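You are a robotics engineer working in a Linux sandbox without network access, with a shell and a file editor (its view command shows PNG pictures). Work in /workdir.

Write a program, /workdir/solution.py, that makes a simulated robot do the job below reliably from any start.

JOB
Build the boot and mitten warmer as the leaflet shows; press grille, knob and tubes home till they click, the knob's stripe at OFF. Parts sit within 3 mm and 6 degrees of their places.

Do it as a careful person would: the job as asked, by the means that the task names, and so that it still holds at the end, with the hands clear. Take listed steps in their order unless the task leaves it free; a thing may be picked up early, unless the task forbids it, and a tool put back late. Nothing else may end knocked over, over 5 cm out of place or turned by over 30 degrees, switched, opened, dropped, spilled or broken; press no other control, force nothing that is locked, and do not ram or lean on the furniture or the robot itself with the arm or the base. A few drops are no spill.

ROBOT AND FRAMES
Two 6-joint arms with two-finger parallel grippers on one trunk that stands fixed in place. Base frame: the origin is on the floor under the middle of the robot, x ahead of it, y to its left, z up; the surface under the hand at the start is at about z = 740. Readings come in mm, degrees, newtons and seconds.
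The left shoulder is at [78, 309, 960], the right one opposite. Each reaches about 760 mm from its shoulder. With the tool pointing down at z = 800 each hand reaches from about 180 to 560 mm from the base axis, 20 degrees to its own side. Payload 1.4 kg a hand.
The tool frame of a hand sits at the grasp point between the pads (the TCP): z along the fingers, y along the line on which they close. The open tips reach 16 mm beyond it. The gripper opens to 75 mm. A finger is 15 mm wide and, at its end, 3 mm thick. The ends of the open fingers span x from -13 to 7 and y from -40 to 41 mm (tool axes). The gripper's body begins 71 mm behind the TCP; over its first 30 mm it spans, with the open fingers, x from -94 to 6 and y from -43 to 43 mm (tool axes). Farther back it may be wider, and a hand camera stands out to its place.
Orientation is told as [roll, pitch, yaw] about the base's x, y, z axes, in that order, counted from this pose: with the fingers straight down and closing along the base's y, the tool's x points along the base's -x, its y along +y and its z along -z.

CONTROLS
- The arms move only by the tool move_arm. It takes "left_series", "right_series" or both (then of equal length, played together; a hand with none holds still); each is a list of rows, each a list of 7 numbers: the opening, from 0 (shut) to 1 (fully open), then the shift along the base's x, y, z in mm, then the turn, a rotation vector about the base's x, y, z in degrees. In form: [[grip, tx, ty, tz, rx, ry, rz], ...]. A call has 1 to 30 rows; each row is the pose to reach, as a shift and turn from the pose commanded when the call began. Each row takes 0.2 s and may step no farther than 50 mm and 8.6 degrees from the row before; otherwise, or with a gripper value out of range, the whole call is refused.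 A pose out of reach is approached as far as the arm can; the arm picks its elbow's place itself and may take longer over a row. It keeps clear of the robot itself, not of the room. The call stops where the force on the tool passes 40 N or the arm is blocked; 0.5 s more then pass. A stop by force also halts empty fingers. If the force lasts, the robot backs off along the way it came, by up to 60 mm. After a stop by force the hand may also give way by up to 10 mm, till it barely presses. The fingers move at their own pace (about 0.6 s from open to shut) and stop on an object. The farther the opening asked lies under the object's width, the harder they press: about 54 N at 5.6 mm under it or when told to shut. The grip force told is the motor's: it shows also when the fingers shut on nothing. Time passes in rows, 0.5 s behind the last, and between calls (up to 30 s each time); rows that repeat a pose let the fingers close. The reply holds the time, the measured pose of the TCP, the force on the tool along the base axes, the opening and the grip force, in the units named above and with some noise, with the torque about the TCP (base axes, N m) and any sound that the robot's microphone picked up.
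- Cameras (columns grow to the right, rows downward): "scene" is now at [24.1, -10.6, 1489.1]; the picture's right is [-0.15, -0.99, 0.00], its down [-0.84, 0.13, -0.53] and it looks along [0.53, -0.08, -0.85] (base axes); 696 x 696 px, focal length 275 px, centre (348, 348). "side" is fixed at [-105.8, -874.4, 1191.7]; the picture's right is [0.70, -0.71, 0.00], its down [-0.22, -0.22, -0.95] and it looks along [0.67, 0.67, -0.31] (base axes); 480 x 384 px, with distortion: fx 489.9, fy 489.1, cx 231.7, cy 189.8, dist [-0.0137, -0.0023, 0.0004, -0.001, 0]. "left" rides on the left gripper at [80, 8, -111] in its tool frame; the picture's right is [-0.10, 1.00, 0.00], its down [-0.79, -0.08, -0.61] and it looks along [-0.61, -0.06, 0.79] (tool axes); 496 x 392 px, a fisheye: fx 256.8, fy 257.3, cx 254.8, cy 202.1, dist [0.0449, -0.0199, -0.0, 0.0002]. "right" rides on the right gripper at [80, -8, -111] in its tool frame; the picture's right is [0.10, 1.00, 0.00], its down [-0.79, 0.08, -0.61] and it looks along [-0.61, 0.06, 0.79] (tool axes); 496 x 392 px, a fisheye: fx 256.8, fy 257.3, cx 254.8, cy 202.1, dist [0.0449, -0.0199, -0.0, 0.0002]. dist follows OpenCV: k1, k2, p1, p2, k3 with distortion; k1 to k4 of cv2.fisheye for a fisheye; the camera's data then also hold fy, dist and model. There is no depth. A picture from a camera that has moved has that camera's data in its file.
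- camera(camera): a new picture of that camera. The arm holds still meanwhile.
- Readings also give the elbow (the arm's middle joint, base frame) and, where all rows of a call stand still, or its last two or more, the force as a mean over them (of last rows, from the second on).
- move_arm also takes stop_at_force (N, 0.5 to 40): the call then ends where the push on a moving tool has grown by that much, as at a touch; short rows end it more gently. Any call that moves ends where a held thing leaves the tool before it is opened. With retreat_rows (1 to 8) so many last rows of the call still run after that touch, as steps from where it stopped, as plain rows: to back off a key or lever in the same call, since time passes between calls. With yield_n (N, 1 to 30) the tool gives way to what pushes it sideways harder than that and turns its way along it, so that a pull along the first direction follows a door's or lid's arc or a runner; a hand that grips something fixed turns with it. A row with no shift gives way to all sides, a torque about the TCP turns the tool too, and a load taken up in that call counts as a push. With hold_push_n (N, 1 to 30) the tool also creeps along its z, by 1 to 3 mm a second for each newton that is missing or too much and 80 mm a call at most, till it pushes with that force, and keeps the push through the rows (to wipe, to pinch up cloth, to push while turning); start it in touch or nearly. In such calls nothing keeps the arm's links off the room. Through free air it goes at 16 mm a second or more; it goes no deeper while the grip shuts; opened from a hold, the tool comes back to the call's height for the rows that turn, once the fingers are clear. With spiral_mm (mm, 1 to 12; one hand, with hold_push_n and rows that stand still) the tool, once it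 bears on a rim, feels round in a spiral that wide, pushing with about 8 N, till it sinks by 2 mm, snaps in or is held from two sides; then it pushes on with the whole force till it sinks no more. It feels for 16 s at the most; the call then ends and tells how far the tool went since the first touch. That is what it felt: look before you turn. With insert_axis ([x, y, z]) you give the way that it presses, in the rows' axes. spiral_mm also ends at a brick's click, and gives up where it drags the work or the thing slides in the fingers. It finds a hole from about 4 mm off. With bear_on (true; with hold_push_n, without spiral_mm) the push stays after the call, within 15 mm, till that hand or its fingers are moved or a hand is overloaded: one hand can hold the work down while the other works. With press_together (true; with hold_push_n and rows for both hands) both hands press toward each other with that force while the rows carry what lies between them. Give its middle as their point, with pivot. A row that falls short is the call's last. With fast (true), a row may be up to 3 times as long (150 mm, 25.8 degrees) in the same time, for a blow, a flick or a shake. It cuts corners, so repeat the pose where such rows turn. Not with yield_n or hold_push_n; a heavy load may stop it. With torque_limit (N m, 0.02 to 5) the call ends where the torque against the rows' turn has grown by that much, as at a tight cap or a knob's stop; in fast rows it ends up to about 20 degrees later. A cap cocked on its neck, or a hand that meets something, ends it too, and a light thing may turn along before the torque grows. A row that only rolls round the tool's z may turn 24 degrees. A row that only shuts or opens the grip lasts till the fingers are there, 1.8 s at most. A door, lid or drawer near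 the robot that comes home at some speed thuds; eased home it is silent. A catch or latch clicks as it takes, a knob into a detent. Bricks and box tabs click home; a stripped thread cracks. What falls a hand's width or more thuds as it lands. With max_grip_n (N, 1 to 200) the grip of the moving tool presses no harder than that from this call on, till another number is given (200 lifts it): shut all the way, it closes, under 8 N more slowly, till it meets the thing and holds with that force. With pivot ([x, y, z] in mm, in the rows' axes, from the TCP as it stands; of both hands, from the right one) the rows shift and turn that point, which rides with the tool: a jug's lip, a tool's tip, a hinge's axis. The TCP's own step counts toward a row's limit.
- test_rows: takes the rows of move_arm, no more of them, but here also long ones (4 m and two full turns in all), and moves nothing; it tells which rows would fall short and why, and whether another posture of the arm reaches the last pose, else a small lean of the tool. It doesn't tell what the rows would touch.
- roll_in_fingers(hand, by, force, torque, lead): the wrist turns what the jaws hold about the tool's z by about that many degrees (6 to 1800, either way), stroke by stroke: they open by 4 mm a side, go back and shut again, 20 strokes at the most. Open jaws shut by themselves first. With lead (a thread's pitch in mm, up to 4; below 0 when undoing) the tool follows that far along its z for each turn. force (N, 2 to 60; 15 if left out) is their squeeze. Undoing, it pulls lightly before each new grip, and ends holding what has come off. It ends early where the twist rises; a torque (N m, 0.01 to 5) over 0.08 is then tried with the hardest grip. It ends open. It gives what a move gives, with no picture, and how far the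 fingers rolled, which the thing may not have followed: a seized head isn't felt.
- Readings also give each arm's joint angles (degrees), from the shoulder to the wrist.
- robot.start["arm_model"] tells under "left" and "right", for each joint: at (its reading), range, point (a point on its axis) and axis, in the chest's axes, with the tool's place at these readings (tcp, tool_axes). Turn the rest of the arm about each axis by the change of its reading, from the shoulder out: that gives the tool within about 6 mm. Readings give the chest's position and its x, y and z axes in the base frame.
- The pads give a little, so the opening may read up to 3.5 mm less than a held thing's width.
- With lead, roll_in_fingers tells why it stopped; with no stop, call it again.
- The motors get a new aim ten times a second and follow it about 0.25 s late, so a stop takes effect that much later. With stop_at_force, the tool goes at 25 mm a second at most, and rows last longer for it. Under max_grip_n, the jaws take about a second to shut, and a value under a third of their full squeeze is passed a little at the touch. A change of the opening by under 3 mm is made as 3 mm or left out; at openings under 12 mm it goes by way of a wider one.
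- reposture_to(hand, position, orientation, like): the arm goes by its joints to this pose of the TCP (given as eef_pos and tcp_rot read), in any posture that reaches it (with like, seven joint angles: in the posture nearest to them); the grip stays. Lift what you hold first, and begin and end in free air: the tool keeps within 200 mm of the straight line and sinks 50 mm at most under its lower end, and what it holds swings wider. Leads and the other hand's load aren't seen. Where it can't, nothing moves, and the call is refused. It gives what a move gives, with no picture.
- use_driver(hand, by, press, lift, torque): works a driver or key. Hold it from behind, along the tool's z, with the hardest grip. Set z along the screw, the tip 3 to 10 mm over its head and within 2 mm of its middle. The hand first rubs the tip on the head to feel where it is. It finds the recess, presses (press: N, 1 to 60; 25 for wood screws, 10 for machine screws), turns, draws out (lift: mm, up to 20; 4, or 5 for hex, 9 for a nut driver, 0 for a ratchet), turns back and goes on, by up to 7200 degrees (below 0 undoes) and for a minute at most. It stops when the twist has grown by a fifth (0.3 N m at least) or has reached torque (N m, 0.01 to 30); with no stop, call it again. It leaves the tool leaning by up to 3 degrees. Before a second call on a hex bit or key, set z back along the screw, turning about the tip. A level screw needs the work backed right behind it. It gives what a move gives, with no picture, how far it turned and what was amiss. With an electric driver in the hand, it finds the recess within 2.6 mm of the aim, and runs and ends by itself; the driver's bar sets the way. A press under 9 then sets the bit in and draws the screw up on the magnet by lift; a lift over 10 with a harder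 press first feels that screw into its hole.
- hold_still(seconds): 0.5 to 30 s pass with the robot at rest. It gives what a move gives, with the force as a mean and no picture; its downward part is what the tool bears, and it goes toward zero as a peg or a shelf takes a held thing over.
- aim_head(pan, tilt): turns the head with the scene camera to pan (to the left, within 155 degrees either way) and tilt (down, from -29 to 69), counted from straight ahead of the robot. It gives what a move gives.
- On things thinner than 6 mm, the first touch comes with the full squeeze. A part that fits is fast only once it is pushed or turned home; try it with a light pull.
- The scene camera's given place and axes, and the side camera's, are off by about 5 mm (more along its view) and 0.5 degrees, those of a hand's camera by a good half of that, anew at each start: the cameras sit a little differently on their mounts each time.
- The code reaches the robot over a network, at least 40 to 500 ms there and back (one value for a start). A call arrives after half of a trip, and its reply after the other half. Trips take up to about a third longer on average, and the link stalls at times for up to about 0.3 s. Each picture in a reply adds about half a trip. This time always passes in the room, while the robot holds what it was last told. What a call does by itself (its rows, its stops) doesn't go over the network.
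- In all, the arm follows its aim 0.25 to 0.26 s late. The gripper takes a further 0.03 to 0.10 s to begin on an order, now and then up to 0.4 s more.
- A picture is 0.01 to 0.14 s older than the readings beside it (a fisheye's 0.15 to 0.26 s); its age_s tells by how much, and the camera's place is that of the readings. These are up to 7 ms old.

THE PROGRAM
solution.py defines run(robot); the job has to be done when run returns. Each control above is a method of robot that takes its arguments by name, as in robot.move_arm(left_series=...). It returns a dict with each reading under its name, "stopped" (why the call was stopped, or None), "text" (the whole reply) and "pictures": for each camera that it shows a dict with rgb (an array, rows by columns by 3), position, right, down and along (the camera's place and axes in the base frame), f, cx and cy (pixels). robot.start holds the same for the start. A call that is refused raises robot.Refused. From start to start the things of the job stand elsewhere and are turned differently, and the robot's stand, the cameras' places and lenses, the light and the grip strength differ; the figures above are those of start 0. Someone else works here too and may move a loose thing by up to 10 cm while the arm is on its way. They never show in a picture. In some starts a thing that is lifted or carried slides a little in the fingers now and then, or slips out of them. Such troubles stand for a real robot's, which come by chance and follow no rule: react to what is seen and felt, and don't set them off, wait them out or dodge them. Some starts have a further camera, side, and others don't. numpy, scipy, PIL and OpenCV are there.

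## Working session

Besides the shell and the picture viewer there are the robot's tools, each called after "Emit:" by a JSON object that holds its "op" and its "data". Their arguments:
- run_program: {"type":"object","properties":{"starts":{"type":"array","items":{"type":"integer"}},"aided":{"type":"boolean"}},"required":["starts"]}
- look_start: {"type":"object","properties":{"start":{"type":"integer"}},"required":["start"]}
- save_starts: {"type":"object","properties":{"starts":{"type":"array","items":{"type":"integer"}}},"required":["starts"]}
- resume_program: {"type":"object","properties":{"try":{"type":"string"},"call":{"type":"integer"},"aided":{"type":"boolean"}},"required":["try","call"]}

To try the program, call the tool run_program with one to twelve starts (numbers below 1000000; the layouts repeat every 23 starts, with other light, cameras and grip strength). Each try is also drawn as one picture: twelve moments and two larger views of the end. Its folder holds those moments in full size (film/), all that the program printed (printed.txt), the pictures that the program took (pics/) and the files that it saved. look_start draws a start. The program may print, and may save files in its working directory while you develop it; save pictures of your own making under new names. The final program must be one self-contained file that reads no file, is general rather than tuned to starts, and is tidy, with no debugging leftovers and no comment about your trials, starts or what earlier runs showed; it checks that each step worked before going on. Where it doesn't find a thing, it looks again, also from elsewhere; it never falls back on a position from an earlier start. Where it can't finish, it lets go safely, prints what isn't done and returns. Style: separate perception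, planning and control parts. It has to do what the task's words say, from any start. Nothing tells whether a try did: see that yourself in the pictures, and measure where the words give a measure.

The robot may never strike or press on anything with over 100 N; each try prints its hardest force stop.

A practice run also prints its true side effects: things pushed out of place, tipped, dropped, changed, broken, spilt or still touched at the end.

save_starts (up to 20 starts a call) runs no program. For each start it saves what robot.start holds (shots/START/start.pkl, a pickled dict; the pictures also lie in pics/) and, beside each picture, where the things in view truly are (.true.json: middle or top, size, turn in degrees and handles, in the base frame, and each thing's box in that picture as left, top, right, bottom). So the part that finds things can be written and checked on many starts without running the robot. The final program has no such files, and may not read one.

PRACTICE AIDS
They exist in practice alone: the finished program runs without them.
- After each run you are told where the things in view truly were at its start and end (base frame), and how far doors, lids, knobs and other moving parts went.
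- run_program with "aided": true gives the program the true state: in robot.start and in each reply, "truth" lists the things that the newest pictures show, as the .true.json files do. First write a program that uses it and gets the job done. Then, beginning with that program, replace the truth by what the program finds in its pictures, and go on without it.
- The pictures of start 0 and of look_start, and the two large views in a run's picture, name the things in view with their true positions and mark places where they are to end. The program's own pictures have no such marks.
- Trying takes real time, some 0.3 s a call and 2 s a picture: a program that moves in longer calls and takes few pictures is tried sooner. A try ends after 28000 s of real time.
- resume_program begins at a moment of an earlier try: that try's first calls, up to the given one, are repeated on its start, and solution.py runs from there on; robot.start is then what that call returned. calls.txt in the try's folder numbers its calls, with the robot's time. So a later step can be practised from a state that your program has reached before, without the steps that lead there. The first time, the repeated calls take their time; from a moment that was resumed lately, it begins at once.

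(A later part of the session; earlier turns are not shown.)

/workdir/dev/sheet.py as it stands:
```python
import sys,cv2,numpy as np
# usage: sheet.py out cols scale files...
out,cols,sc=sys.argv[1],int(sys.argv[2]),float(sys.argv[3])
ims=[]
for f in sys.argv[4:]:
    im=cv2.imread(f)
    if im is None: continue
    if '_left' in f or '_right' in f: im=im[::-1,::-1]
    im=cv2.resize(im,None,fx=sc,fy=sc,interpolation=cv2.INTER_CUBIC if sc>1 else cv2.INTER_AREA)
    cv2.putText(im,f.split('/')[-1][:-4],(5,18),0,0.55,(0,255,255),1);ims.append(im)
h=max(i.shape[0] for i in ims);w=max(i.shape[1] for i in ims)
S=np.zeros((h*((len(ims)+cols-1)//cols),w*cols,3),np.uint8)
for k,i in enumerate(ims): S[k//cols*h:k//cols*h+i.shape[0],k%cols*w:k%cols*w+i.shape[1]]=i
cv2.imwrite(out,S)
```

```bash
cd /workdir; cut -c1-190 runs/017_start4/printed.txt | head -190
```

```text
[  0     0] survey 
[  3     5]  look: scene base True sup 1.00 vis 1.00 moved 7.6mm 0.1d surprise 1.2 cpu 3s
[  3     5] survey: lost: [] cpu 7s
[  3     5] supply ======== impeller (real 15s, 1 pics)
[  3     5]  next_move: impeller left cost 3.6 sure True from [490. 173. 753.] lean 25 roll -0 to (-95.0, -34.0) lean 25 hold 10 open 25 
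[  3     5]  calibrate left
[  5    16]   look: left base True sup 1.00 vis 0.88 moved 5.3mm 2.5d surprise 0.7 
[  7    22]   look: left base True sup 1.00 vis 0.90 moved 2.2mm 1.6d surprise 1.2 
[  9    27]   look: left base True sup 0.98 vis 0.99 moved 2.3mm 1.0d surprise 1.9 
[ 11    31]   look: left base True sup 0.96 vis 1.00 moved 1.3mm 0.2d surprise 1.5 
[ 13    34]   look: left base True sup 1.00 vis 0.94 moved 1.4mm 0.2d surprise 1.9 
[ 15    40]  look: left base True sup 0.98 vis 0.30 moved 1.0mm 0.2d surprise 1.3 
[ 15    40]  measure: impeller True sup 0.96 vis 1.00 moved 1.2mm 0.1d [488.9 173.  753.6] lean 0 ERR [-0.5 -0.7  0.6] tilt est 0 true 0 
[ 15    40]  measure: board True sup 1.00 vis 0.41 moved 3.3mm 0.1d [523.2 356.5 751.2] lean 0  
[ 15    40]  next_move: impeller left cost 3.6 sure True from [489. 173. 754.] lean 25 roll 0 to (-95.0, -34.0) lean 25 hold 10 open 25 
[ 18    46]  look: left base True sup 0.99 vis 0.22 moved 1.1mm 0.3d surprise 1.5 
[ 18    46]  measure: impeller True sup 0.78 vis 1.00 moved 1.1mm 0.1d [488.1 173.  754.4] lean 0 ERR [-1.3 -0.6  1.4] tilt est 0 true 0 
[ 20    51]  grip: width 12.6 at [ 4.2 -0.  17.7] ax -24.9 -0.0 
[ 22    53]  look: left base True sup 0.97 vis 0.32 moved 1.0mm 0.2d surprise 1.9 
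[ 22    53]  measure_held: sup 0.81 vis 0.71 moved 1.1mm 0.4d at [ 4.7  0.2 16.7] ax -25.3 -0.0 ERR [-1.6  0.9  1.5] tilt est 1 true 1 
[ 22    53]  fit 
[ 25    58]   look: left base True sup 0.95 vis 0.47 moved 2.1mm 0.3d surprise 2.5 
[ 25    58]   measure_held: sup 0.71 vis 0.72 moved 1.0mm 1.2d at [ 5.1  0.  17.1] ax -26.1 -0.1 ERR [-1.9 -0.6  1.2] tilt est 1 true 0 
[ 27    65]   steer: aim [0. 0.] F 3.0 h -1.0 circ 0 -> [-5.2  2.5 -7.6] w 12.6 
[ 28    68]   steer: aim [-5.2  2.5] F 4 h -20.0 circ 0 -> [ -2.    0.1 -19.2] w 12.6 
[ 28    68]   seek: True 
[ 31    73]   let_go:  
[ 32    73]   look: left base True sup 0.94 vis 0.52 moved 1.5mm 0.2d surprise 2.8 
[ 32    73]   measure_seated: impeller True sup 1.00 vis 0.20 moved 0.3mm 0.1d lean 0.0 ERR [0. 0. 0.] tilt est 0 true 0 
[ 32    73] supply ======== grille (real 126s, 11 pics)
[ 32    73]  next_move: grille left cost 6.5 sure True from [332. 339. 750.] lean 25 roll 0 to (-95.0, -34.0) lean 25 hold 8 open 67 
[ 34    78]  look: left base False  
[ 34    78]  measure: grille True sup 0.95 vis 1.00 moved 1.9mm 0.0d [329.9 338.9 750.8] lean 0 ERR [-1.2  0.3  0.8] tilt est 0 true 0 
[ 34    78]  measure: short tube True sup 0.89 vis 1.00 moved 2.1mm 0.9d [421.1 324.3 756.6] lean 90 ERR [-1.   0.5  0.6] tilt est 90 true 90 
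[ 34    78]  next_move: grille left cost 6.5 sure True from [330. 339. 751.] lean 25 roll 0 to (-95.0, -34.0) lean 25 hold 8 open 67 
[ 37    83]  look: left base False  
[ 37    83]  measure: grille True sup 0.98 vis 1.00 moved 0.6mm 0.1d [330.2 339.1 751.3] lean 0 ERR [-0.9  0.5  1.3] tilt est 0 true 0 
[ 39    89]  grip: width 54.6 at [ 4.   0.  16.1] ax -25.0 0.0 
[ 41    91]  look: left base False  
[ 41    91]  measure_held: sup 1.00 vis 0.75 moved 0.3mm 0.2d at [ 3.9 -0.1 16.4] ax -24.9 0.2 ERR [-0.1  0.2  0.3] tilt est 0 true 0 
[ 41    91]  fit 
[ 44    98]   look: left base True sup 0.97 vis 0.44 moved 1.1mm 0.2d surprise 1.3 
[ 44    98]   measure_held: sup 0.93 vis 0.75 moved 0.4mm 0.2d at [ 4.  -0.  16.5] ax -25.0 -0.1 ERR [-0.4 -0.7  0.2] tilt est 0 true 0 
[ 46   104]   steer: aim [0. 0.] F 3.0 h -1.0 circ 0 -> [-1.5 -1.2 -5.3] w 54.6 
[ 47   107]   steer: aim [-1.5 -1.2] F 4 h -6.0 circ 0 -> [-1.2 -1.  -5.7] w 54.6 
[ 47   107]   seek: True 
[ 48   110]   TEXT move_arm None snap
[ 48   110]   steer: aim [-1.2 -1. ] F 21.0 h -5.7 circ 0 -> [-1.2 -1.5 -5.6] w 54.2 
[ 49   112]   steer: aim [-1.2 -1. ] F 0 h -5.7 circ 0 -> [-0.4  0.9 -7.1] w 54.2 
[ 49   112]   press: True 
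[ 51   116]   let_go:  
[ 52   116]   look: left base True sup 1.00 vis 0.43 moved 0.4mm 0.2d surprise 1.4 
[ 52   116]   measure_seated: grille True sup 1.00 vis 0.93 moved 0.8mm 0.3d lean 0.0 ERR [ 0.  -1.   0.5] tilt est 0 true 0 
[ 52   116] supply ======== knob (real 199s, 16 pics)
[ 52   116]  next_move: knob right cost 3.7 sure True from [ 379. -431.  749.] lean 0 roll 0 to (105.0, -34.0) lean 0 hold 7 open 43 
[ 52   116]  calibrate right
[ 52   116]   route: left 106 min gap 18 
[ 55   125]   look: right base True sup 0.89 vis 0.76 moved 3.9mm 1.5d surprise 0.9 
[ 57   129]   look: right base True sup 0.99 vis 0.86 moved 3.4mm 0.8d surprise 1.1 
[ 59   134]   look: right base True sup 0.99 vis 0.81 moved 1.1mm 1.0d surprise 2.5 
[ 61   137]   look: right base True sup 0.98 vis 0.87 moved 3.0mm 0.2d surprise 1.3 
[ 63   140]   look: right base True sup 0.96 vis 0.90 moved 1.1mm 0.4d surprise 2.3 
[ 63   140]  route: right 102 min gap 70 
[ 65   145]  look: right base False  
[ 65   145]  measure: knob True sup 0.90 vis 1.00 moved 3.9mm 0.1d [ 377.9 -435.   749.4] lean 0 ERR [-4.5 -3.   0.4] tilt est 0 true 0 yaw err -0.7 
[ 65   145]  measure: cartridge True sup 0.93 vis 1.00 moved 3.2mm 0.3d [ 376.5 -382.7  759.9] lean 0 ERR [-3.8 -2.7 -0.1] tilt est 0 true 0 
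[ 65   145]  measure: rack True sup 0.98 vis 0.45 moved 4.5mm 2.1d [ 504.1 -310.   757.9] lean 0  
[ 65   145]  next_move: knob right cost 3.7 sure True from [ 378. -435.  749.] lean 0 roll -0 to (105.0, -34.0) lean 0 hold 7 open 43 
[ 68   150]  look: right base False  
[ 68   150]  measure: knob True sup 0.92 vis 1.00 moved 2.3mm 0.3d [ 380.1 -435.1  750.2] lean 0 ERR [-2.3 -3.1  1.2] tilt est 0 true 0 yaw err -0.7 
[ 70   155]  grip: width 30.8 at [-0.4  0.  15.9] ax 0.1 0.0 
[ 72   157]  look: right base False  
[ 72   157]  measure_held: sup 0.97 vis 0.63 moved 0.6mm 0.0d at [-0.1  0.1 15.4] ax 0.1 -0.0 ERR [-2.9 -3.   0.8] tilt est 0 true 0 yaw err -0.6 
[ 72   157]  fit 
[ 75   164]   look: right base True sup 0.68 vis 0.33 moved 4.7mm 1.9d surprise 7.8 
[ 75   164]   measure_held: sup 1.00 vis 0.62 moved 0.6mm 0.3d at [-0.1  0.1 15.4] ax 0.4 0.1 ERR [ 4.  -0.3 -2. ] tilt est 1 true 0 yaw err -0.9 
[ 77   170]   steer: aim [0. 0.] F 3.0 h -1.0 circ 0 -> [ 1.  -0.8 -1.9] w 30.8 
[ 78   174]   steer: aim [0. 0.] F 3.0 h -1.0 circ 1.1 -> [ 3.9  0.5 -4.4] w 30.8 
[ 79   177]   steer: aim [3.9 0.5] F 4 h -11.0 circ 0 -> [  4.5   0.5 -11.7] w 30.8 
[ 79   177]   seek: True 
[ 80   180]   TEXT move_arm None snap
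[ 80   180]   steer: aim [4.5 0.5] F 21.0 h -11.7 circ 0 -> [  5.1   1.7 -12.3] w 30.8 
[ 81   183]   steer: aim [4.5 0.5] F 0 h -11.7 circ 0 -> [  4.7   1.7 -12.4] w 30.8 
[ 81   183]   press: True 
[ 83   186]   let_go:  
[ 84   186]   look: right base True sup 0.74 vis 0.42 moved 1.3mm 1.1d surprise 4.1 
[ 84   186]   measure_seated: knob True sup 0.97 vis 1.00 moved 3.1mm 0.3d lean 0.0 ERR [-0.  -0.   0.5] tilt est 0 true 0 yaw err 0.0 
[ 84   186] supply ======== cartridge (real 311s, 26 pics)
[ 84   186]  next_move: cartridge right cost 3.1 sure True from [ 376. -383.  760.] lean 0 roll -0 to (36.0, -34.0) lean 0 hold 17 open 37 
[ 86   191]  look: right base False  
[ 86   191]  find: cartridge [ 371.5 -325.2  760. ] lean 0 ERR [3.8 0.6 0. ] tilt est 0 true 0 
[ 86   191]  measure: cartridge True sup 0.94 vis 1.00 moved 1.2mm 0.0d [ 372.6 -325.3  760.3] lean 0 ERR [4.9 0.5 0.3] tilt est 0 true 0 
[ 86   191]  measure: cartridge False sup 0.94 vis 1.00 moved 1.2mm 0.0d [ 390.9 -234.4  760. ] lean 0 ERR [ 2.5  2.4 -0. ] tilt est 0 true 0 
[ 86   191]  measure: rack True sup 0.99 vis 0.62 moved 3.3mm 0.2d [ 507.1 -309.   758.7] lean 0  
[ 86   191]  next_move: cartridge right cost 3.1 sure True from [ 373. -325.  760.] lean 0 roll 0 to (36.0, -34.0) lean 0 hold 17 open 37 
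[ 89   196]  look: right base False  
[ 89   196]  measure: cartridge True sup 0.95 vis 1.00 moved 2.3mm 1.1d [ 372.6 -326.9  758.6] lean 1 ERR [ 4.9 -1.1 -1.4] tilt est 1 true 0 
[ 91   201]  grip: width 24.5 at [ 1.1  0.  24.8] ax -0.1 0.0 
[ 93   203]  look: right base False  
[ 93   203]  measure_held: sup 0.99 vis 0.61 moved 1.6mm 1.9d at [-0.4  0.2 24.2] ax 1.8 -0.0 ERR [ 5.3 -1.4 -1. ] tilt est 3 true 0 
[ 93   203]  fit 
[ 97   215]   look: right base True sup 1.00 vis 0.56 moved 4.6mm 0.4d surprise 4.3 
[ 97   215]   measure_held: sup 0.86 vis 0.61 moved 1.4mm 1.1d at [-0.1  0.2 24.1] ax 1.0 0.2 ERR [-1.3 -0.1 -3.3] tilt est 1 true 2 
[ 99   221]   steer: aim [-0.  0.] F 3.0 h -1.0 circ 0 -> [ -2.4   0.1 -10.2] w 24.5 
[100   224]   steer: aim [-2.4  0.1] F 4 h -20.0 circ 0 -> [ -3.2   1.3 -23.3] w 24.5 
[100   224]   seek: True 
[103   229]   let_go:  
[104   229]   look: right base True sup 0.98 vis 0.57 moved 0.8mm 0.3d surprise 2.1 
[104   229]   measure_seated: cartridge True sup 0.78 vis 0.56 moved 1.7mm 0.1d lean 0.0 ERR [-0.  0.  0.] tilt est 0 true 0 
[104   229] supply ======== cartridge (real 385s, 31 pics)
[104   229]  next_move: cartridge right cost 3.3 sure True from [ 391. -234.  760.] lean 10 roll 0 to (-20.0, -34.0) lean 10 hold 17 open 37 
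[107   238]  look: right base False  
[107   238]  measure: cartridge True sup 0.95 vis 1.00 moved 4.6mm 0.3d [ 393.3 -238.2  759. ] lean 0 ERR [ 2.4 -0.7 -1. ] tilt est 0 true 0 
[107   238]  measure: mitten nozzle True sup 0.84 vis 1.00 moved 3.7mm 0.1d [ 279.  -204.9  778.5] lean 0 ERR [ 2.2 -0.3 -0.5] tilt est 0 true 0 
[107   238]  measure: boot nozzle True sup 0.78 vis 0.45 moved 3.7mm 0.1d [ 339.  -134.5  775.3] lean 0 ERR [ 4.2 -1.   1.3] tilt est 0 true 0 
[107   238]  measure: boot nozzle True sup 0.88 vis 0.85 moved 2.6mm 0.1d [ 512.7 -211.6  776.4] lean 0 ERR [ 5.8 -2.3 -3.6] tilt est 0 true 0 
[107   238]  measure: rack True sup 1.00 vis 0.47 moved 3.8mm 0.5d [ 507.6 -311.7  756.1] lean 0  
[107   238]  next_move: cartridge right cost 3.3 sure True from [ 393. -238.  759.] lean 10 roll -0 to (-20.0, -34.0) lean 10 hold 17 open 37 
[110   243]  look: right base False  
[110   243]  measure: cartridge True sup 0.96 vis 1.00 moved 2.2mm 0.7d [ 394.2 -238.6  757. ] lean 1 ERR [ 3.3 -1.1 -3. ] tilt est 1 true 0 
[112   248]  grip: width 24.5 at [-3.6 -0.  25.6] ax 10.0 -0.0 
[114   250]  look: right base False  
[114   250]  measure_held: sup 0.99 vis 0.58 moved 0.7mm 0.7d at [-2.9  0.3 25.7] ax 10.7 0.1 ERR [ 2.   0.2 -3.5] tilt est 2 true 0 
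[114   250]  fit 
[118   262]   look: right base True sup 0.98 vis 0.57 moved 2.4mm 0.3d surprise 2.9 
[118   262]   measure_held: sup 0.67 vis 0.58 moved 0.9mm 0.2d at [-2.7  0.2 25.9] ax 10.1 0.2 ERR [-1.4 -0.2 -4.2] tilt est 0 true 1 
[120   268]   steer: aim [-0.  0.] F 3.0 h -1.0 circ 0 -> [ -1.7  -1.1 -13.6] w 24.5 
[121   271]   steer: aim [-1.7 -1.1] F 4 h -20.0 circ 0 -> [ -2.7  -0.4 -24.8] w 24.5 
[121   271]   seek: True 
[124   276]   let_go:  
[125   276]   look: right base True sup 0.97 vis 0.54 moved 1.8mm 0.4d surprise 2.5 
[125   276]   measure_seated: cartridge True sup 0.75 vis 0.60 moved 1.6mm 0.1d lean 0.0 ERR [-1.  0.  0.] tilt est 0 true 0 
[125   276] supply ======== short tube (real 463s, 36 pics)
[125   276]  next_move: short tube left cost 4.0 sure True from [421. 324. 757.] lean 48 roll 0 to (-37.0, 38.0) lean 42 hold 12 open 44 
[125   276]  route: right 121 min gap 14 
[128   289]  look: left base False  
[128   289]  measure: short tube True sup 1.00 vis 1.00 moved 3.3mm 0.8d [423.5 323.8 754.4] lean 89 ERR [ 1.1  2.3 -1.6] tilt est 89 true 90 
[128   289]  measure: long tube True sup 0.93 vis 1.00 moved 14.2mm 1.2d [507.9 417.1 768.6] lean 90 ERR [-0.5  1.6  0.6] tilt est 90 true 90 
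[128   289]  measure: board True sup 0.81 vis 0.75 moved 1.8mm 0.5d [521.7 357.2 751.7] lean 0  
[128   289]  next_move: short tube left cost 4.8 sure True from [423. 324. 754.] lean 49 roll 0 to (-37.0, 38.0) lean 42 hold 12 open 44 
[131   297]  look: left base False  
[131   297]  measure: short tube True sup 0.67 vis 1.00 moved 5.8mm 0.1d [419.1 321.7 757.5] lean 90 ERR [-3.3  0.2  1.5] tilt est 90 true 90 
[133   303]  grip: width 30.4 at [-7.2 -0.  16.3] ax 42.1 0.0 
[135   305]  look: left base False  
[135   305]  measure_held: sup 0.80 vis 0.69 moved 5.2mm 0.4d at [-10.8  -0.2  20. ] ax 41.8 0.1 ERR [0.1 3.5 1.6] tilt est 90 true 90 
[135   305]  fit 
[135   305]   route: left 103 min gap 15 
[138   312]   look: left base True sup 0.98 vis 0.52 moved 1.4mm 0.2d surprise 1.2 
[138   312]   measure_held: sup 0.67 vis 0.68 moved 5.9mm 0.8d at [-11.3  -0.3  20.6] ax 42.9 0.2 ERR [-0.9  0.2 -1.9] tilt est 2 true 179 
[140   318]   steer: aim [0. 0.] F 3.0 h -1.0 circ 0 -> [ 1.1  2.9 -1.4] w 30.4 
[141   321]   steer: aim [0. 0.] F 3.0 h -1.0 circ 1.1 -> [-0.7  2.  -1.9] w 30.4 
[142   325]   steer: aim [0. 0.] F 3.0 h -1.0 circ 1.6 -> [ -0.3   3.3 -11.8] w 30.4 
[143   328]   steer: aim [-0.3  3.3] F 4 h -20.0 circ 0 -> [  0.2   2.7 -21.9] w 30.4 
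[143   328]   seek: True 
[144   332]   steer: aim [0.2 2.7] F 21.0 h -21.9 circ 0 -> [  0.6   2.6 -21.1] w 30.4 
[145   335]   TEXT move_arm stopped in row 12 (left hand): the arm was blocked; the commanded pose is now the measured one None
[147   339]   steer: aim [0.2 2.7] F 0 h -21.9 circ 0 -> [  0.3   0.9 -19.7] w 30.4 
[147   339]   press: False 
[150   343]   grip: width 30.4 at [-9.5  0.  20.8] ax 43.7 0.0 
[151   346]   steer: aim [ 0. -0.] F 21.0 h -20.0 circ 0 -> [ -1.1   0.5 -20.9] w 30.4 
[152   350]   TEXT move_arm stopped in row 12 (left hand): the arm was blocked; the commanded pose is now the measured one None
[154   353]   steer: aim [ 0. -0.] F 0 h -20.0 circ 0 -> [ -0.1  -0.  -21. ] w 30.4 
[154   353]   press: False 
[155   356]   steer: aim [-0.1 -0. ] F -4 h -21.0 circ 0 -> [-0.8 -1.6 -5.9] w 30.4 
[156   359]   steer: aim [-0.1 -0. ] F 0 h -21.0 circ 0 -> [ -0.7   1.3 -21.1] w 30.4 
[156   359]   resists_pull: False 
[158   363]   let_go:  
[159   363]   look: left base True sup 0.95 vis 0.52 moved 0.5mm 0.1d surprise 1.1 
[159   363]   measure_seated: short tube True sup 0.81 vis 0.74 moved 2.0mm 0.3d lean 0.3 ERR [-1.1  0.1 -2. ] tilt est 0 true 180 
[159   363] press_anew 
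[159   363]  pressing_move: short tube right cost 1.2 sure True from [501. -27. 820.] lean 12 roll 0 to (-37.0, 38.0) lean 12 hold 12 open 44 
[159   363]  route: left 101 min gap 7 
[160   368]  route: right 117 min gap 69 
[162   374]  look: right base True sup 0.95 vis 0.52 moved 1.6mm 0.2d surprise 2.7 
[162   374]  measure_seated: short tube False sup 0.37 vis 0.75 moved 1.5mm 1.6d lean 0.3 ERR [-1.1  0.1 -2. ] tilt est 0 true 180 
[164   377]  look: right base True sup 0.97 vis 0.69 moved 0.8mm 0.1d surprise 1.3 
[164   377]  measure_seated: short tube True sup 0.67 vis 0.78 moved 1.0mm 0.6d lean 0.6 ERR [-0.9  0.3 -0.9] tilt est 1 true 180 
[167   383]  look: right base True sup 0.96 vis 0.40 moved 0.7mm 0.2d surprise 1.4 
[167   383]  measure_seated: short tube True sup 0.63 vis 0.80 moved 4.7mm 0.9d lean 0.9 ERR [-1.4  0.1 -4.7] tilt est 1 true 180 
[170   390]  grip: width 30.4 at [-2.8 -0.  19.9] ax 11.9 -0.0 
[171   392]  steer: aim [0. 0.] F 2 h -24.9 circ 0 -> [  0.6  -0.2 -24.7] w 30.4 
[172   396]  steer: aim [ 0.6 -0.2] F 21.0 h -24.7 circ 0 -> [ -0.6   1.6 -24.9] w 30.4 
[173   399]  steer: aim [ 0.6 -0.2] F 27.0 h -24.7 circ 0 -> [ -2.1   0.5 -28. ] w 30.4 
[174   401]  steer: aim [ 0.6 -0.2] F 0 h -24.7 circ 0 -> [  0.1  -1.7 -25.8] w 30.4 
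[174   401]  press: False 
[177   406]  grip: width 30.4 at [-2.4  0.  14.4] ax 12.3 0.0 
[178   409]  steer: aim [0. 0.] F 21.0 h -20.0 circ 0 -> [ -1.5   1.  -20.6] w 30.4 
[179   412]  steer: aim [0. 0.] F 27.0 h -20.0 circ 0 -> [ -2.2   1.5 -21.4] w 30.4 
[180   414]  steer: aim [0. 0.] F 0 h -20.0 circ 0 -> [ -0.2   0.9 -19.7] w 30.4 
[180   414]  press: False 
```

```bash
cd /workdir; grep -n "" runs/017_start8/printed.txt | cut -c1-170 | awk '/== short/{f=1} f' | head -120 | cut -d: -f2-
```

```text
[133   278] supply ======== short tube (real 476s, 38 pics)
[133   278]  next_move: short tube left cost 4.1 sure True from [384. 410. 755.] lean 51 roll -0 to (-37.0, 38.0) lean 36 hold 12 open 44 
[133   278]  route: right 116 min gap 15 
[136   289]  look: left base False  
[136   289]  measure: short tube True sup 0.98 vis 1.00 moved 6.4mm 1.1d [390.  410.5 752.8] lean 92 ERR [ 4.9 -0.8 -3.2] tilt est 88 true 90 
[136   289]  measure: short tube True sup 0.79 vis 0.72 moved 2.4mm 1.3d [429.2 349.  756.8] lean 91 ERR [ 2.1 -1.3  0.8] tilt est 89 true 90 
[136   289]  measure: board True sup 0.97 vis 0.77 moved 4.5mm 0.1d [545.2 457.  751.8] lean 0  
[136   289]  next_move: short tube left cost 5.3 sure True from [390. 410. 753.] lean 52 roll -0 to (-37.0, 38.0) lean 36 hold 24 open 44 
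[139   296]  look: left base False  
[139   296]  measure: short tube True sup 0.92 vis 1.00 moved 5.6mm 2.6d [385.9 410.3 756.6] lean 90 ERR [ 0.8 -0.9  0.6] tilt est 90 true 90 
[142   303]  grip: width 30.8 at [-15.    0.   27.2] ax 36.4 -0.0 
[144   305]  look: left base False  
[144   305]  measure_held: sup 0.80 vis 0.70 moved 3.1mm 0.7d at [-12.5   0.1  28.9] ax 35.6 0.2 ERR [ 0.6 -0.8 -0.5] tilt est 90 true 90 
[144   305]  fit 
[144   305]   route: left 116 min gap 15 
[147   313]   look: left base True sup 1.00 vis 0.35 moved 1.5mm 0.2d surprise 1.5 
[147   313]   measure_held: sup 0.67 vis 0.74 moved 10.3mm 0.3d at [-17.2  -0.4  37.3] ax 36.6 -0.3 ERR [ 0.1  0.4 -7.8] tilt est 1 true 0 
[149   318]   steer: aim [ 0. -0.] F 3.0 h -1.0 circ 0 -> [-4.4 -0.1 -7.6] w 30.8 
[150   321]   steer: aim [-4.4 -0.1] F 4 h -20.0 circ 0 -> [-1.6 -0.4 -7.6] w 30.8 
[151   325]   steer: aim [ 0. -0.] F 3.0 h -8.6 circ 1.1 -> [-1.9  0.  -7.5] w 30.8 
[152   328]   steer: aim [ 0. -0.] F 3.0 h -8.6 circ 1.6 -> [ -1.2  -1.9 -18. ] w 30.8 
[153   330]   steer: aim [-1.2 -1.9] F 4 h -20.0 circ 0 -> [ -1.6  -1.6 -26.1] w 30.8 
[153   330]   seek: True 
[154   334]   TEXT move_arm None snap
[154   334]   steer: aim [-1.6 -1.6] F 21.0 h -26.1 circ 0 -> [ -0.1  -4.7 -27.5] w 30.8 
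[155   336]   steer: aim [-1.6 -1.6] F 0 h -26.1 circ 0 -> [ -0.3  -1.9 -27.3] w 30.8 
[155   336]   press: True 
[157   338]   let_go:  
[158   338]   look: left base True sup 0.97 vis 0.32 moved 1.4mm 0.3d surprise 1.9 
[158   338]   measure_seated: short tube True sup 0.78 vis 0.75 moved 3.4mm 0.1d lean 0.1 ERR [ 0.1 -0.1  3.4] tilt est 0 true 0 
[158   338] supply ======== short tube (real 584s, 43 pics)
[158   338]  next_move: short tube left cost 5.0 sure True from [429. 349. 757.] lean 31 roll -0 to (37.0, 38.0) lean 60 hold 0 open 44 
[161   346]  look: left base False  
[161   346]  measure: short tube True sup 0.95 vis 1.00 moved 2.3mm 0.9d [427.2 349.3 755.9] lean 90 ERR [-0.6 -0.4 -0.1] tilt est 90 true 90 
[161   346]  measure: board True sup 0.94 vis 0.52 moved 4.4mm 0.4d [545.1 456.6 747.4] lean 0  
[161   346]  next_move: short tube left cost 5.0 sure True from [427. 349. 756.] lean 36 roll 0 to (37.0, 38.0) lean 54 hold 0 open 44 
[164   350]  look: left base False  
[164   350]  measure: short tube True sup 0.92 vis 1.00 moved 1.5mm 0.3d [427.7 350.3 754.9] lean 90 ERR [-0.   0.6 -1.1] tilt est 90 true 90 
[167   357]  grip: width 31.1 at [-1.2 -0.  11.1] ax -54.0 -0.0 
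[169   359]  look: left base True sup 0.98 vis 0.21 moved 1.2mm 0.4d surprise 1.7 
[169   359]  measure_held: sup 0.98 vis 0.53 moved 1.4mm 0.3d at [ 0.1 -0.1 11.7] ax -54.3 -0.1 ERR [ 0.8 -0.5 -1.1] tilt est 89 true 90 
[169   359]  fit 
[172   367]   look: left base True sup 0.94 vis 0.54 moved 2.2mm 0.3d surprise 2.5 
[172   367]   measure_held: sup 0.77 vis 0.54 moved 1.5mm 0.8d at [-0.2 -0.  12.3] ax -54.8 -0.1 ERR [ 0.8 -0.3  0. ] tilt est 1 true 180 
[174   372]   steer: aim [0. 0.] F 3.0 h -1.0 circ 0 -> [-0.9 -2.6 -9.2] w 31.1 
[175   375]   steer: aim [-0.9 -2.6] F 4 h -20.0 circ 0 -> [ -0.3  -3.  -19.7] w 31.1 
[175   375]   seek: True 
[176   378]   steer: aim [-0.3 -3. ] F 21.0 h -19.7 circ 0 -> [ -1.6  -6.5 -19.8] w 31.1 
[177   381]   steer: aim [-0.3 -3. ] F 27.0 h -19.7 circ 0 -> [ -3.8  -5.2 -23.8] w 31.1 
[178   383]   steer: aim [-0.3 -3. ] F 0 h -19.7 circ 0 -> [ -0.7  -1.6 -19.3] w 31.1 
[178   383]   press: False 
[181   387]   grip: width 31.1 at [-0.5 -0.  13.7] ax -54.8 0.0 
[182   390]   steer: aim [0. 0.] F 21.0 h -20.0 circ 0 -> [ -0.   -2.5 -19.4] w 31.1 
[183   393]   steer: aim [0. 0.] F 27.0 h -20.0 circ 0 -> [ -2.   -1.8 -22.2] w 31.1 
[184   395]   steer: aim [0. 0.] F 0 h -20.0 circ 0 -> [  0.1   0.8 -19.7] w 31.1 
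[184   395]   press: False 
[185   398]   steer: aim [0.1 0.8] F -4 h -19.7 circ 0 -> [  1.5   3.  -10.8] w 31.1 
[186   400]   steer: aim [0.1 0.8] F 0 h -19.7 circ 0 -> [  0.7   1.3 -18.7] w 31.1 
[186   400]   resists_pull: False 
[188   403]   let_go:  
[189   403]   look: left base True sup 0.89 vis 0.53 moved 1.3mm 0.1d surprise 1.6 
[189   403]   measure_seated: short tube True sup 0.86 vis 0.70 moved 0.6mm 0.6d lean 0.6 ERR [ 0.4 -0.8 -0.4] tilt est 1 true 180 
[189   403] press_anew 
[189   403]  pressing_move: short tube left cost 1.1 sure True from [489.  54. 820.] lean 18 roll 0 to (37.0, 38.0) lean 18 hold 12 open 44 
[191   411]  look: left base True sup 0.97 vis 0.53 moved 0.6mm 0.5d surprise 2.0 
[191   411]  measure_seated: short tube True sup 0.71 vis 0.78 moved 2.4mm 1.1d lean 1.1 ERR [ 0.5 -1.2 -2.4] tilt est 1 true 180 
[194   417]  look: left base True sup 0.86 vis 0.39 moved 0.7mm 0.2d surprise 1.4 
[194   417]  measure_seated: short tube True sup 0.67 vis 0.81 moved 0.4mm 0.4d lean 0.4 ERR [-0.2 -1.   0.4] tilt est 0 true 180 
[196   422]  grip: width 30.8 at [ 4.6  0.  20.4] ax -18.1 0.0 
[197   424]  steer: aim [0. 0.] F 2 h -19.7 circ 0 -> [  0.4   0.4 -19.6] w 30.8 
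[198   427]  steer: aim [0.4 0.4] F 21.0 h -19.6 circ 0 -> [  0.4  -0.7 -18.5] w 30.8 
[199   430]  steer: aim [0.4 0.4] F 27.0 h -19.6 circ 0 -> [ -2.5  -0.  -21. ] w 30.8 
[200   432]  steer: aim [0.4 0.4] F 0 h -19.6 circ 0 -> [  0.3   1.5 -20. ] w 30.8 
[200   432]  press: False 
[203   435]  grip: width 30.8 at [ 3.7 -0.  20.4] ax -18.1 -0.0 
[204   438]  steer: aim [0. 0.] F 21.0 h -20.0 circ 0 -> [  0.5  -1.7 -18.5] w 30.8 
[205   441]  steer: aim [0. 0.] F 27.0 h -20.0 circ 0 -> [ -2.3  -0.9 -21.9] w 30.8 
[206   444]  steer: aim [0. 0.] F 0 h -20.0 circ 0 -> [  0.   -1.1 -19.5] w 30.8 
[206   444]  press: False 
[207   446]  steer: aim [ 0.  -1.1] F -4 h -19.5 circ 0 -> [ 0.8 -1.9 -9.9] w 30.8 
[208   448]  steer: aim [ 0.  -1.1] F 0 h -19.5 circ 0 -> [ -0.2  -1.8 -19.7] w 30.8 
[208   448]  resists_pull: False 
[210   451]  let_go:  
Setback: the short tube does not click.
[210   451] clear_hands 
[211   453] press_anew 
[211   453]  pressing_move: short tube left cost 1.2 sure True from [489.  54. 820.] lean 12 roll 0 to (37.0, 38.0) lean 12 hold 12 open 44 
[213   457]  look: left base True sup 0.94 vis 0.67 moved 0.4mm 0.4d surprise 1.6 
[213   457]  measure_seated: short tube True sup 0.76 vis 0.80 moved 1.8mm 0.3d lean 0.3 ERR [-1.  -0.7 -1.8] tilt est 0 true 180 
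[216   461]  look: left base True sup 0.93 vis 0.51 moved 2.3mm 0.5d surprise 4.5 
[216   461]  measure_seated: short tube True sup 0.64 vis 0.80 moved 4.4mm 0.8d lean 0.8 ERR [-1.6 -0.6 -4.3] tilt est 1 true 180 
[218   466]  grip: width 30.8 at [-3.  -0.  20.5] ax 12.1 0.0 
[219   468]  steer: aim [0. 0.] F 2 h -24.0 circ 0 -> [ -0.1  -1.3 -25. ] w 30.8 
[220   470]  steer: aim [-0.1 -1.3] F 21.0 h -25.0 circ 0 -> [ -1.4  -4.  -24.8] w 30.8 
[221   474]  steer: aim [-0.1 -1.3] F 27.0 h -25.0 circ 0 -> [ -3.4  -3.8 -26.8] w 30.4 
[222   476]  steer: aim [-0.1 -1.3] F 0 h -25.0 circ 0 -> [ -0.7  -0.7 -25.7] w 30.4 
[222   476]  press: False 
[225   480]  grip: width 30.4 at [-0.5  0.  14.7] ax 11.9 -0.0 
[226   483]  steer: aim [ 0. -0.] F 21.0 h -20.0 circ 0 -> [ -0.5  -3.1 -19.3] w 30.4 
[227   486]  steer: aim [ 0. -0.] F 27.0 h -20.0 circ 0 -> [ -2.6  -2.4 -21.8] w 30.4 
[228   488]  steer: aim [ 0. -0.] F 0 h -20.0 circ 0 -> [  0.    0.  -19.9] w 30.4 
[228   488]  press: False 
[229   490]  steer: aim [0. 0.] F -4 h -19.9 circ 0 -> [  0.9   1.8 -11.3] w 30.4 
[230   493]  steer: aim [0. 0.] F 0 h -19.9 circ 0 -> [ -0.6   0.5 -20.5] w 30.4 
[230   493]  resists_pull: False 
[232   495]  let_go:  
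Setback: the short tube does not click.
[232   495] clear_hands 
[233   496] press_anew 
[233   496]  pressing_move: short tube left cost 1.2 sure True from [490.  55. 820.] lean 24 roll 0 to (37.0, 38.0) lean 24 hold 12 open 44 
[235   501]  look: left base True sup 0.92 vis 0.77 moved 2.5mm 0.2d surprise 2.8 
[235   501]  measure_seated: short tube True sup 0.77 vis 0.79 moved 1.0mm 0.6d lean 0.6 ERR [ 0.3 -0.1 -1. ] tilt est 1 true 180 
[238   505]  look: left base True sup 0.93 vis 0.51 moved 1.6mm 0.3d surprise 3.2 
[238   505]  measure_seated: short tube True sup 0.72 vis 0.81 moved 1.3mm 0.7d lean 0.7 ERR [-0.6  0.   1.2] tilt est 1 true 180 
[240   510]  grip: width 30.8 at [ 4.3  0.  18. ] ax -24.2 0.0 
[241   512]  steer: aim [0. 0.] F 2 h -18.6 circ 0 -> [ -0.2   0.4 -18.6] w 30.8 
[242   515]  steer: aim [-0.2  0.4] F 21.0 h -18.6 circ 0 -> [ -2.   -0.1 -19.1] w 30.8 
[243   518]  steer: aim [-0.2  0.4] F 27.0 h -18.6 circ 0 -> [ -4.    0.3 -23.4] w 30.8 
[244   520]  steer: aim [-0.2  0.4] F 0 h -18.6 circ 0 -> [ -1.    0.8 -19.4] w 30.8 
[244   520]  press: False 
```

```bash
cd /workdir; ls runs/017_start8/pics | tr '\n' ' '; ls view pics | head -50; grep -c . runs/017_start8/calls.txt; grep "tilt" runs/017_start4/printed.txt | grep "short tube" | awk '{print $NF}' | sort | uniq -c
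```

```text
000_left.json 000_left.png 000_right.json 000_right.png 000_scene.json 000_scene.png 000_side.json 000_side.png 003_scene.json 003_scene.png 006_left.json 006_left.png 009_left.json 009_left.png 013_left.json 013_left.png 016_left.json 016_left.png 018_left.json 018_left.png 021_left.json 021_left.png 025_left.json 025_left.png 030_left.json 030_left.png 034_left.json 034_left.png 043_left.json 043_left.png 046_left.json 046_left.png 049_left.json 049_left.png 054_left.json 054_left.png 058_left.json 058_left.png 068_left.json 068_left.png 072_right.json 072_right.png 075_right.json 075_right.png 077_right.json 077_right.png 079_right.json 079_right.png 082_right.json 082_right.png 084_right.json 084_right.png 088_right.json 088_right.png 093_right.json 093_right.png 096_right.json 096_right.png 106_right.json 106_right.png 110_right.json 110_right.png 115_right.json 115_right.png 121_right.json 121_right.png 124_right.json 124_right.png 132_right.json 132_right.png 135_right.json 135_right.png 138_right.json 138_right.png 142_right.json 142_right.png 145_right.json 145_right.png 151_right.json 151_right.png 154_right.json 154_right.png 163_right.json 163_right.png 167_left.json 167_left.png 170_left.json 170_left.png 176_left.json 176_left.png 179_left.json 179_left.png 192_left.json 192_left.png 195_left.json 195_left.png 198_left.json 198_left.png 204_left.json 204_left.png 207_left.json 207_left.png 226_left.json 226_left.png 228_left.json 228_left.png 232_left.json 232_left.png 252_left.json 252_left.png 255_left.json 255_left.png 276_left.json 276_left.png 279_left.json 279_left.png 299_left.json 299_left.png 303_left.json 303_left.png 324_right.json 324_right.png 327_right.json 327_right.png 352_left.json 352_left.png 355_left.json 355_left.png 376_right.json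 376_right.png 379_right.json 379_right.png 401_right.json 401_right.png 404_right.json 404_right.png 426_right.json 426_right.png 430_right.json 430_right.png 454_left.json 454_left.png 457_left.json 457_left.png pics:

view:
a.png
b.png
m0.png
m1.png
s0.png
s1.png
s10.png
s11.png
s12.png
s13.png
s14.png
s15.png
s16.png
s17.png
s18.png
s19.png
s2.png
s20.png
s21.png
s22.png
s3.png
s4.png
s5.png
s6.png
s7.png
s8.png
s9.png
425
     23 180
      3 90
```

```bash
cd /workdir; P=runs/017_start8/pics; python dev/sheet.py view/a.png 2 2 $P/167_left.png $P/170_left.png $P/192_left.png $P/195_left.png
```

```text
(no output)
```

View /workdir/view/a.png

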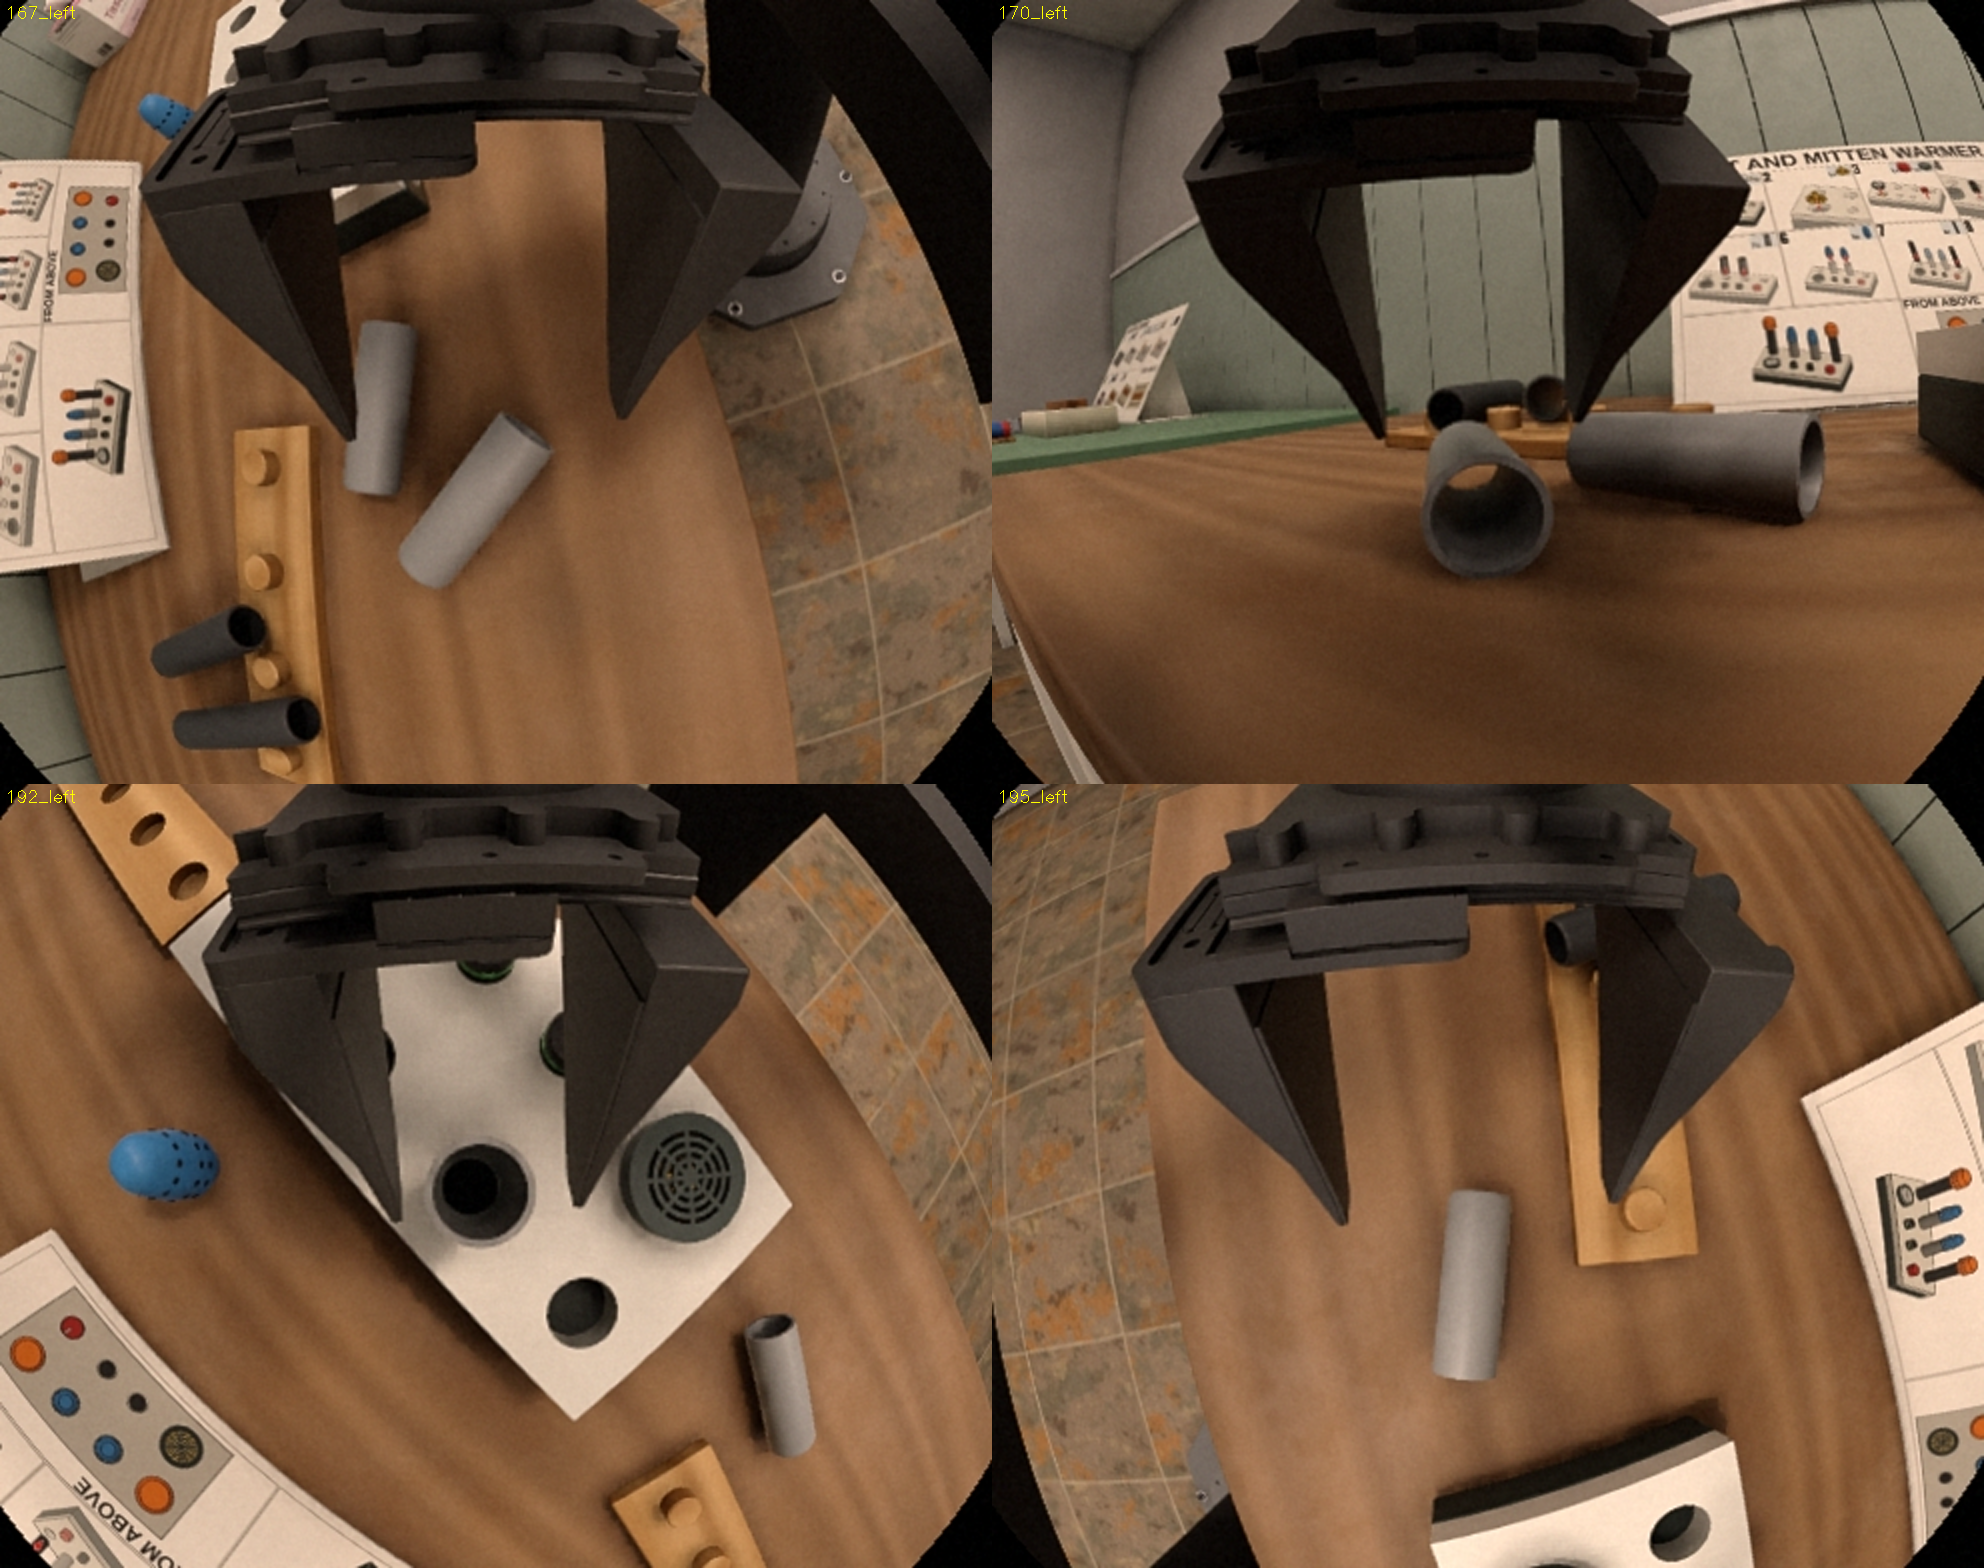

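```bash
cd /workdir; cat > dev/z.py <<'E'
import sys,cv2,numpy as np
# z.py out cols size gamma (file cx cy half)...   coordinates in the rotated, 1x picture
out,cols,size,g=sys.argv[1],int(sys.argv[2]),int(sys.argv[3]),float(sys.argv[4]);a=sys.argv[5:];ims=[]
for k in range(0,len(a),4):
    im=cv2.imread(a[k]);x,y,h=map(int,a[k+1:k+4])
    if '_left' in a[k] or '_right' in a[k]: im=im[::-1,::-1]
    im=cv2.copyMakeBorder(im,h,h,h,h,0)[y:y+2*h,x:x+2*h]
    im=cv2.resize((255*(im/255.)**g).astype(np.uint8),(size,size),interpolation=cv2.INTER_CUBIC);cv2.putText(im,a[k].split('/')[-1][:-4],(4,16),0,.5,(0,255,255));ims.append(im)
S=np.zeros((size*((len(ims)+cols-1)//cols),size*cols,3),np.uint8)
for k,i in enumerate(ims): S[k//cols*size:k//cols*size+size,k%cols*size:k%cols*size+size]=i
cv2.imwrite(out,S)
E
P=runs/017_start8/pics; python dev/z.py view/a.png 3 560 0.7 $P/167_left.png 190 205 55 $P/167_left.png 238 250 55 $P/170_left.png 247 250 50 $P/170_left.png 350 235 70 $P/195_left.png 240 250 55 $P/192_left.png 240 205 40
```

```text
(no output)
```

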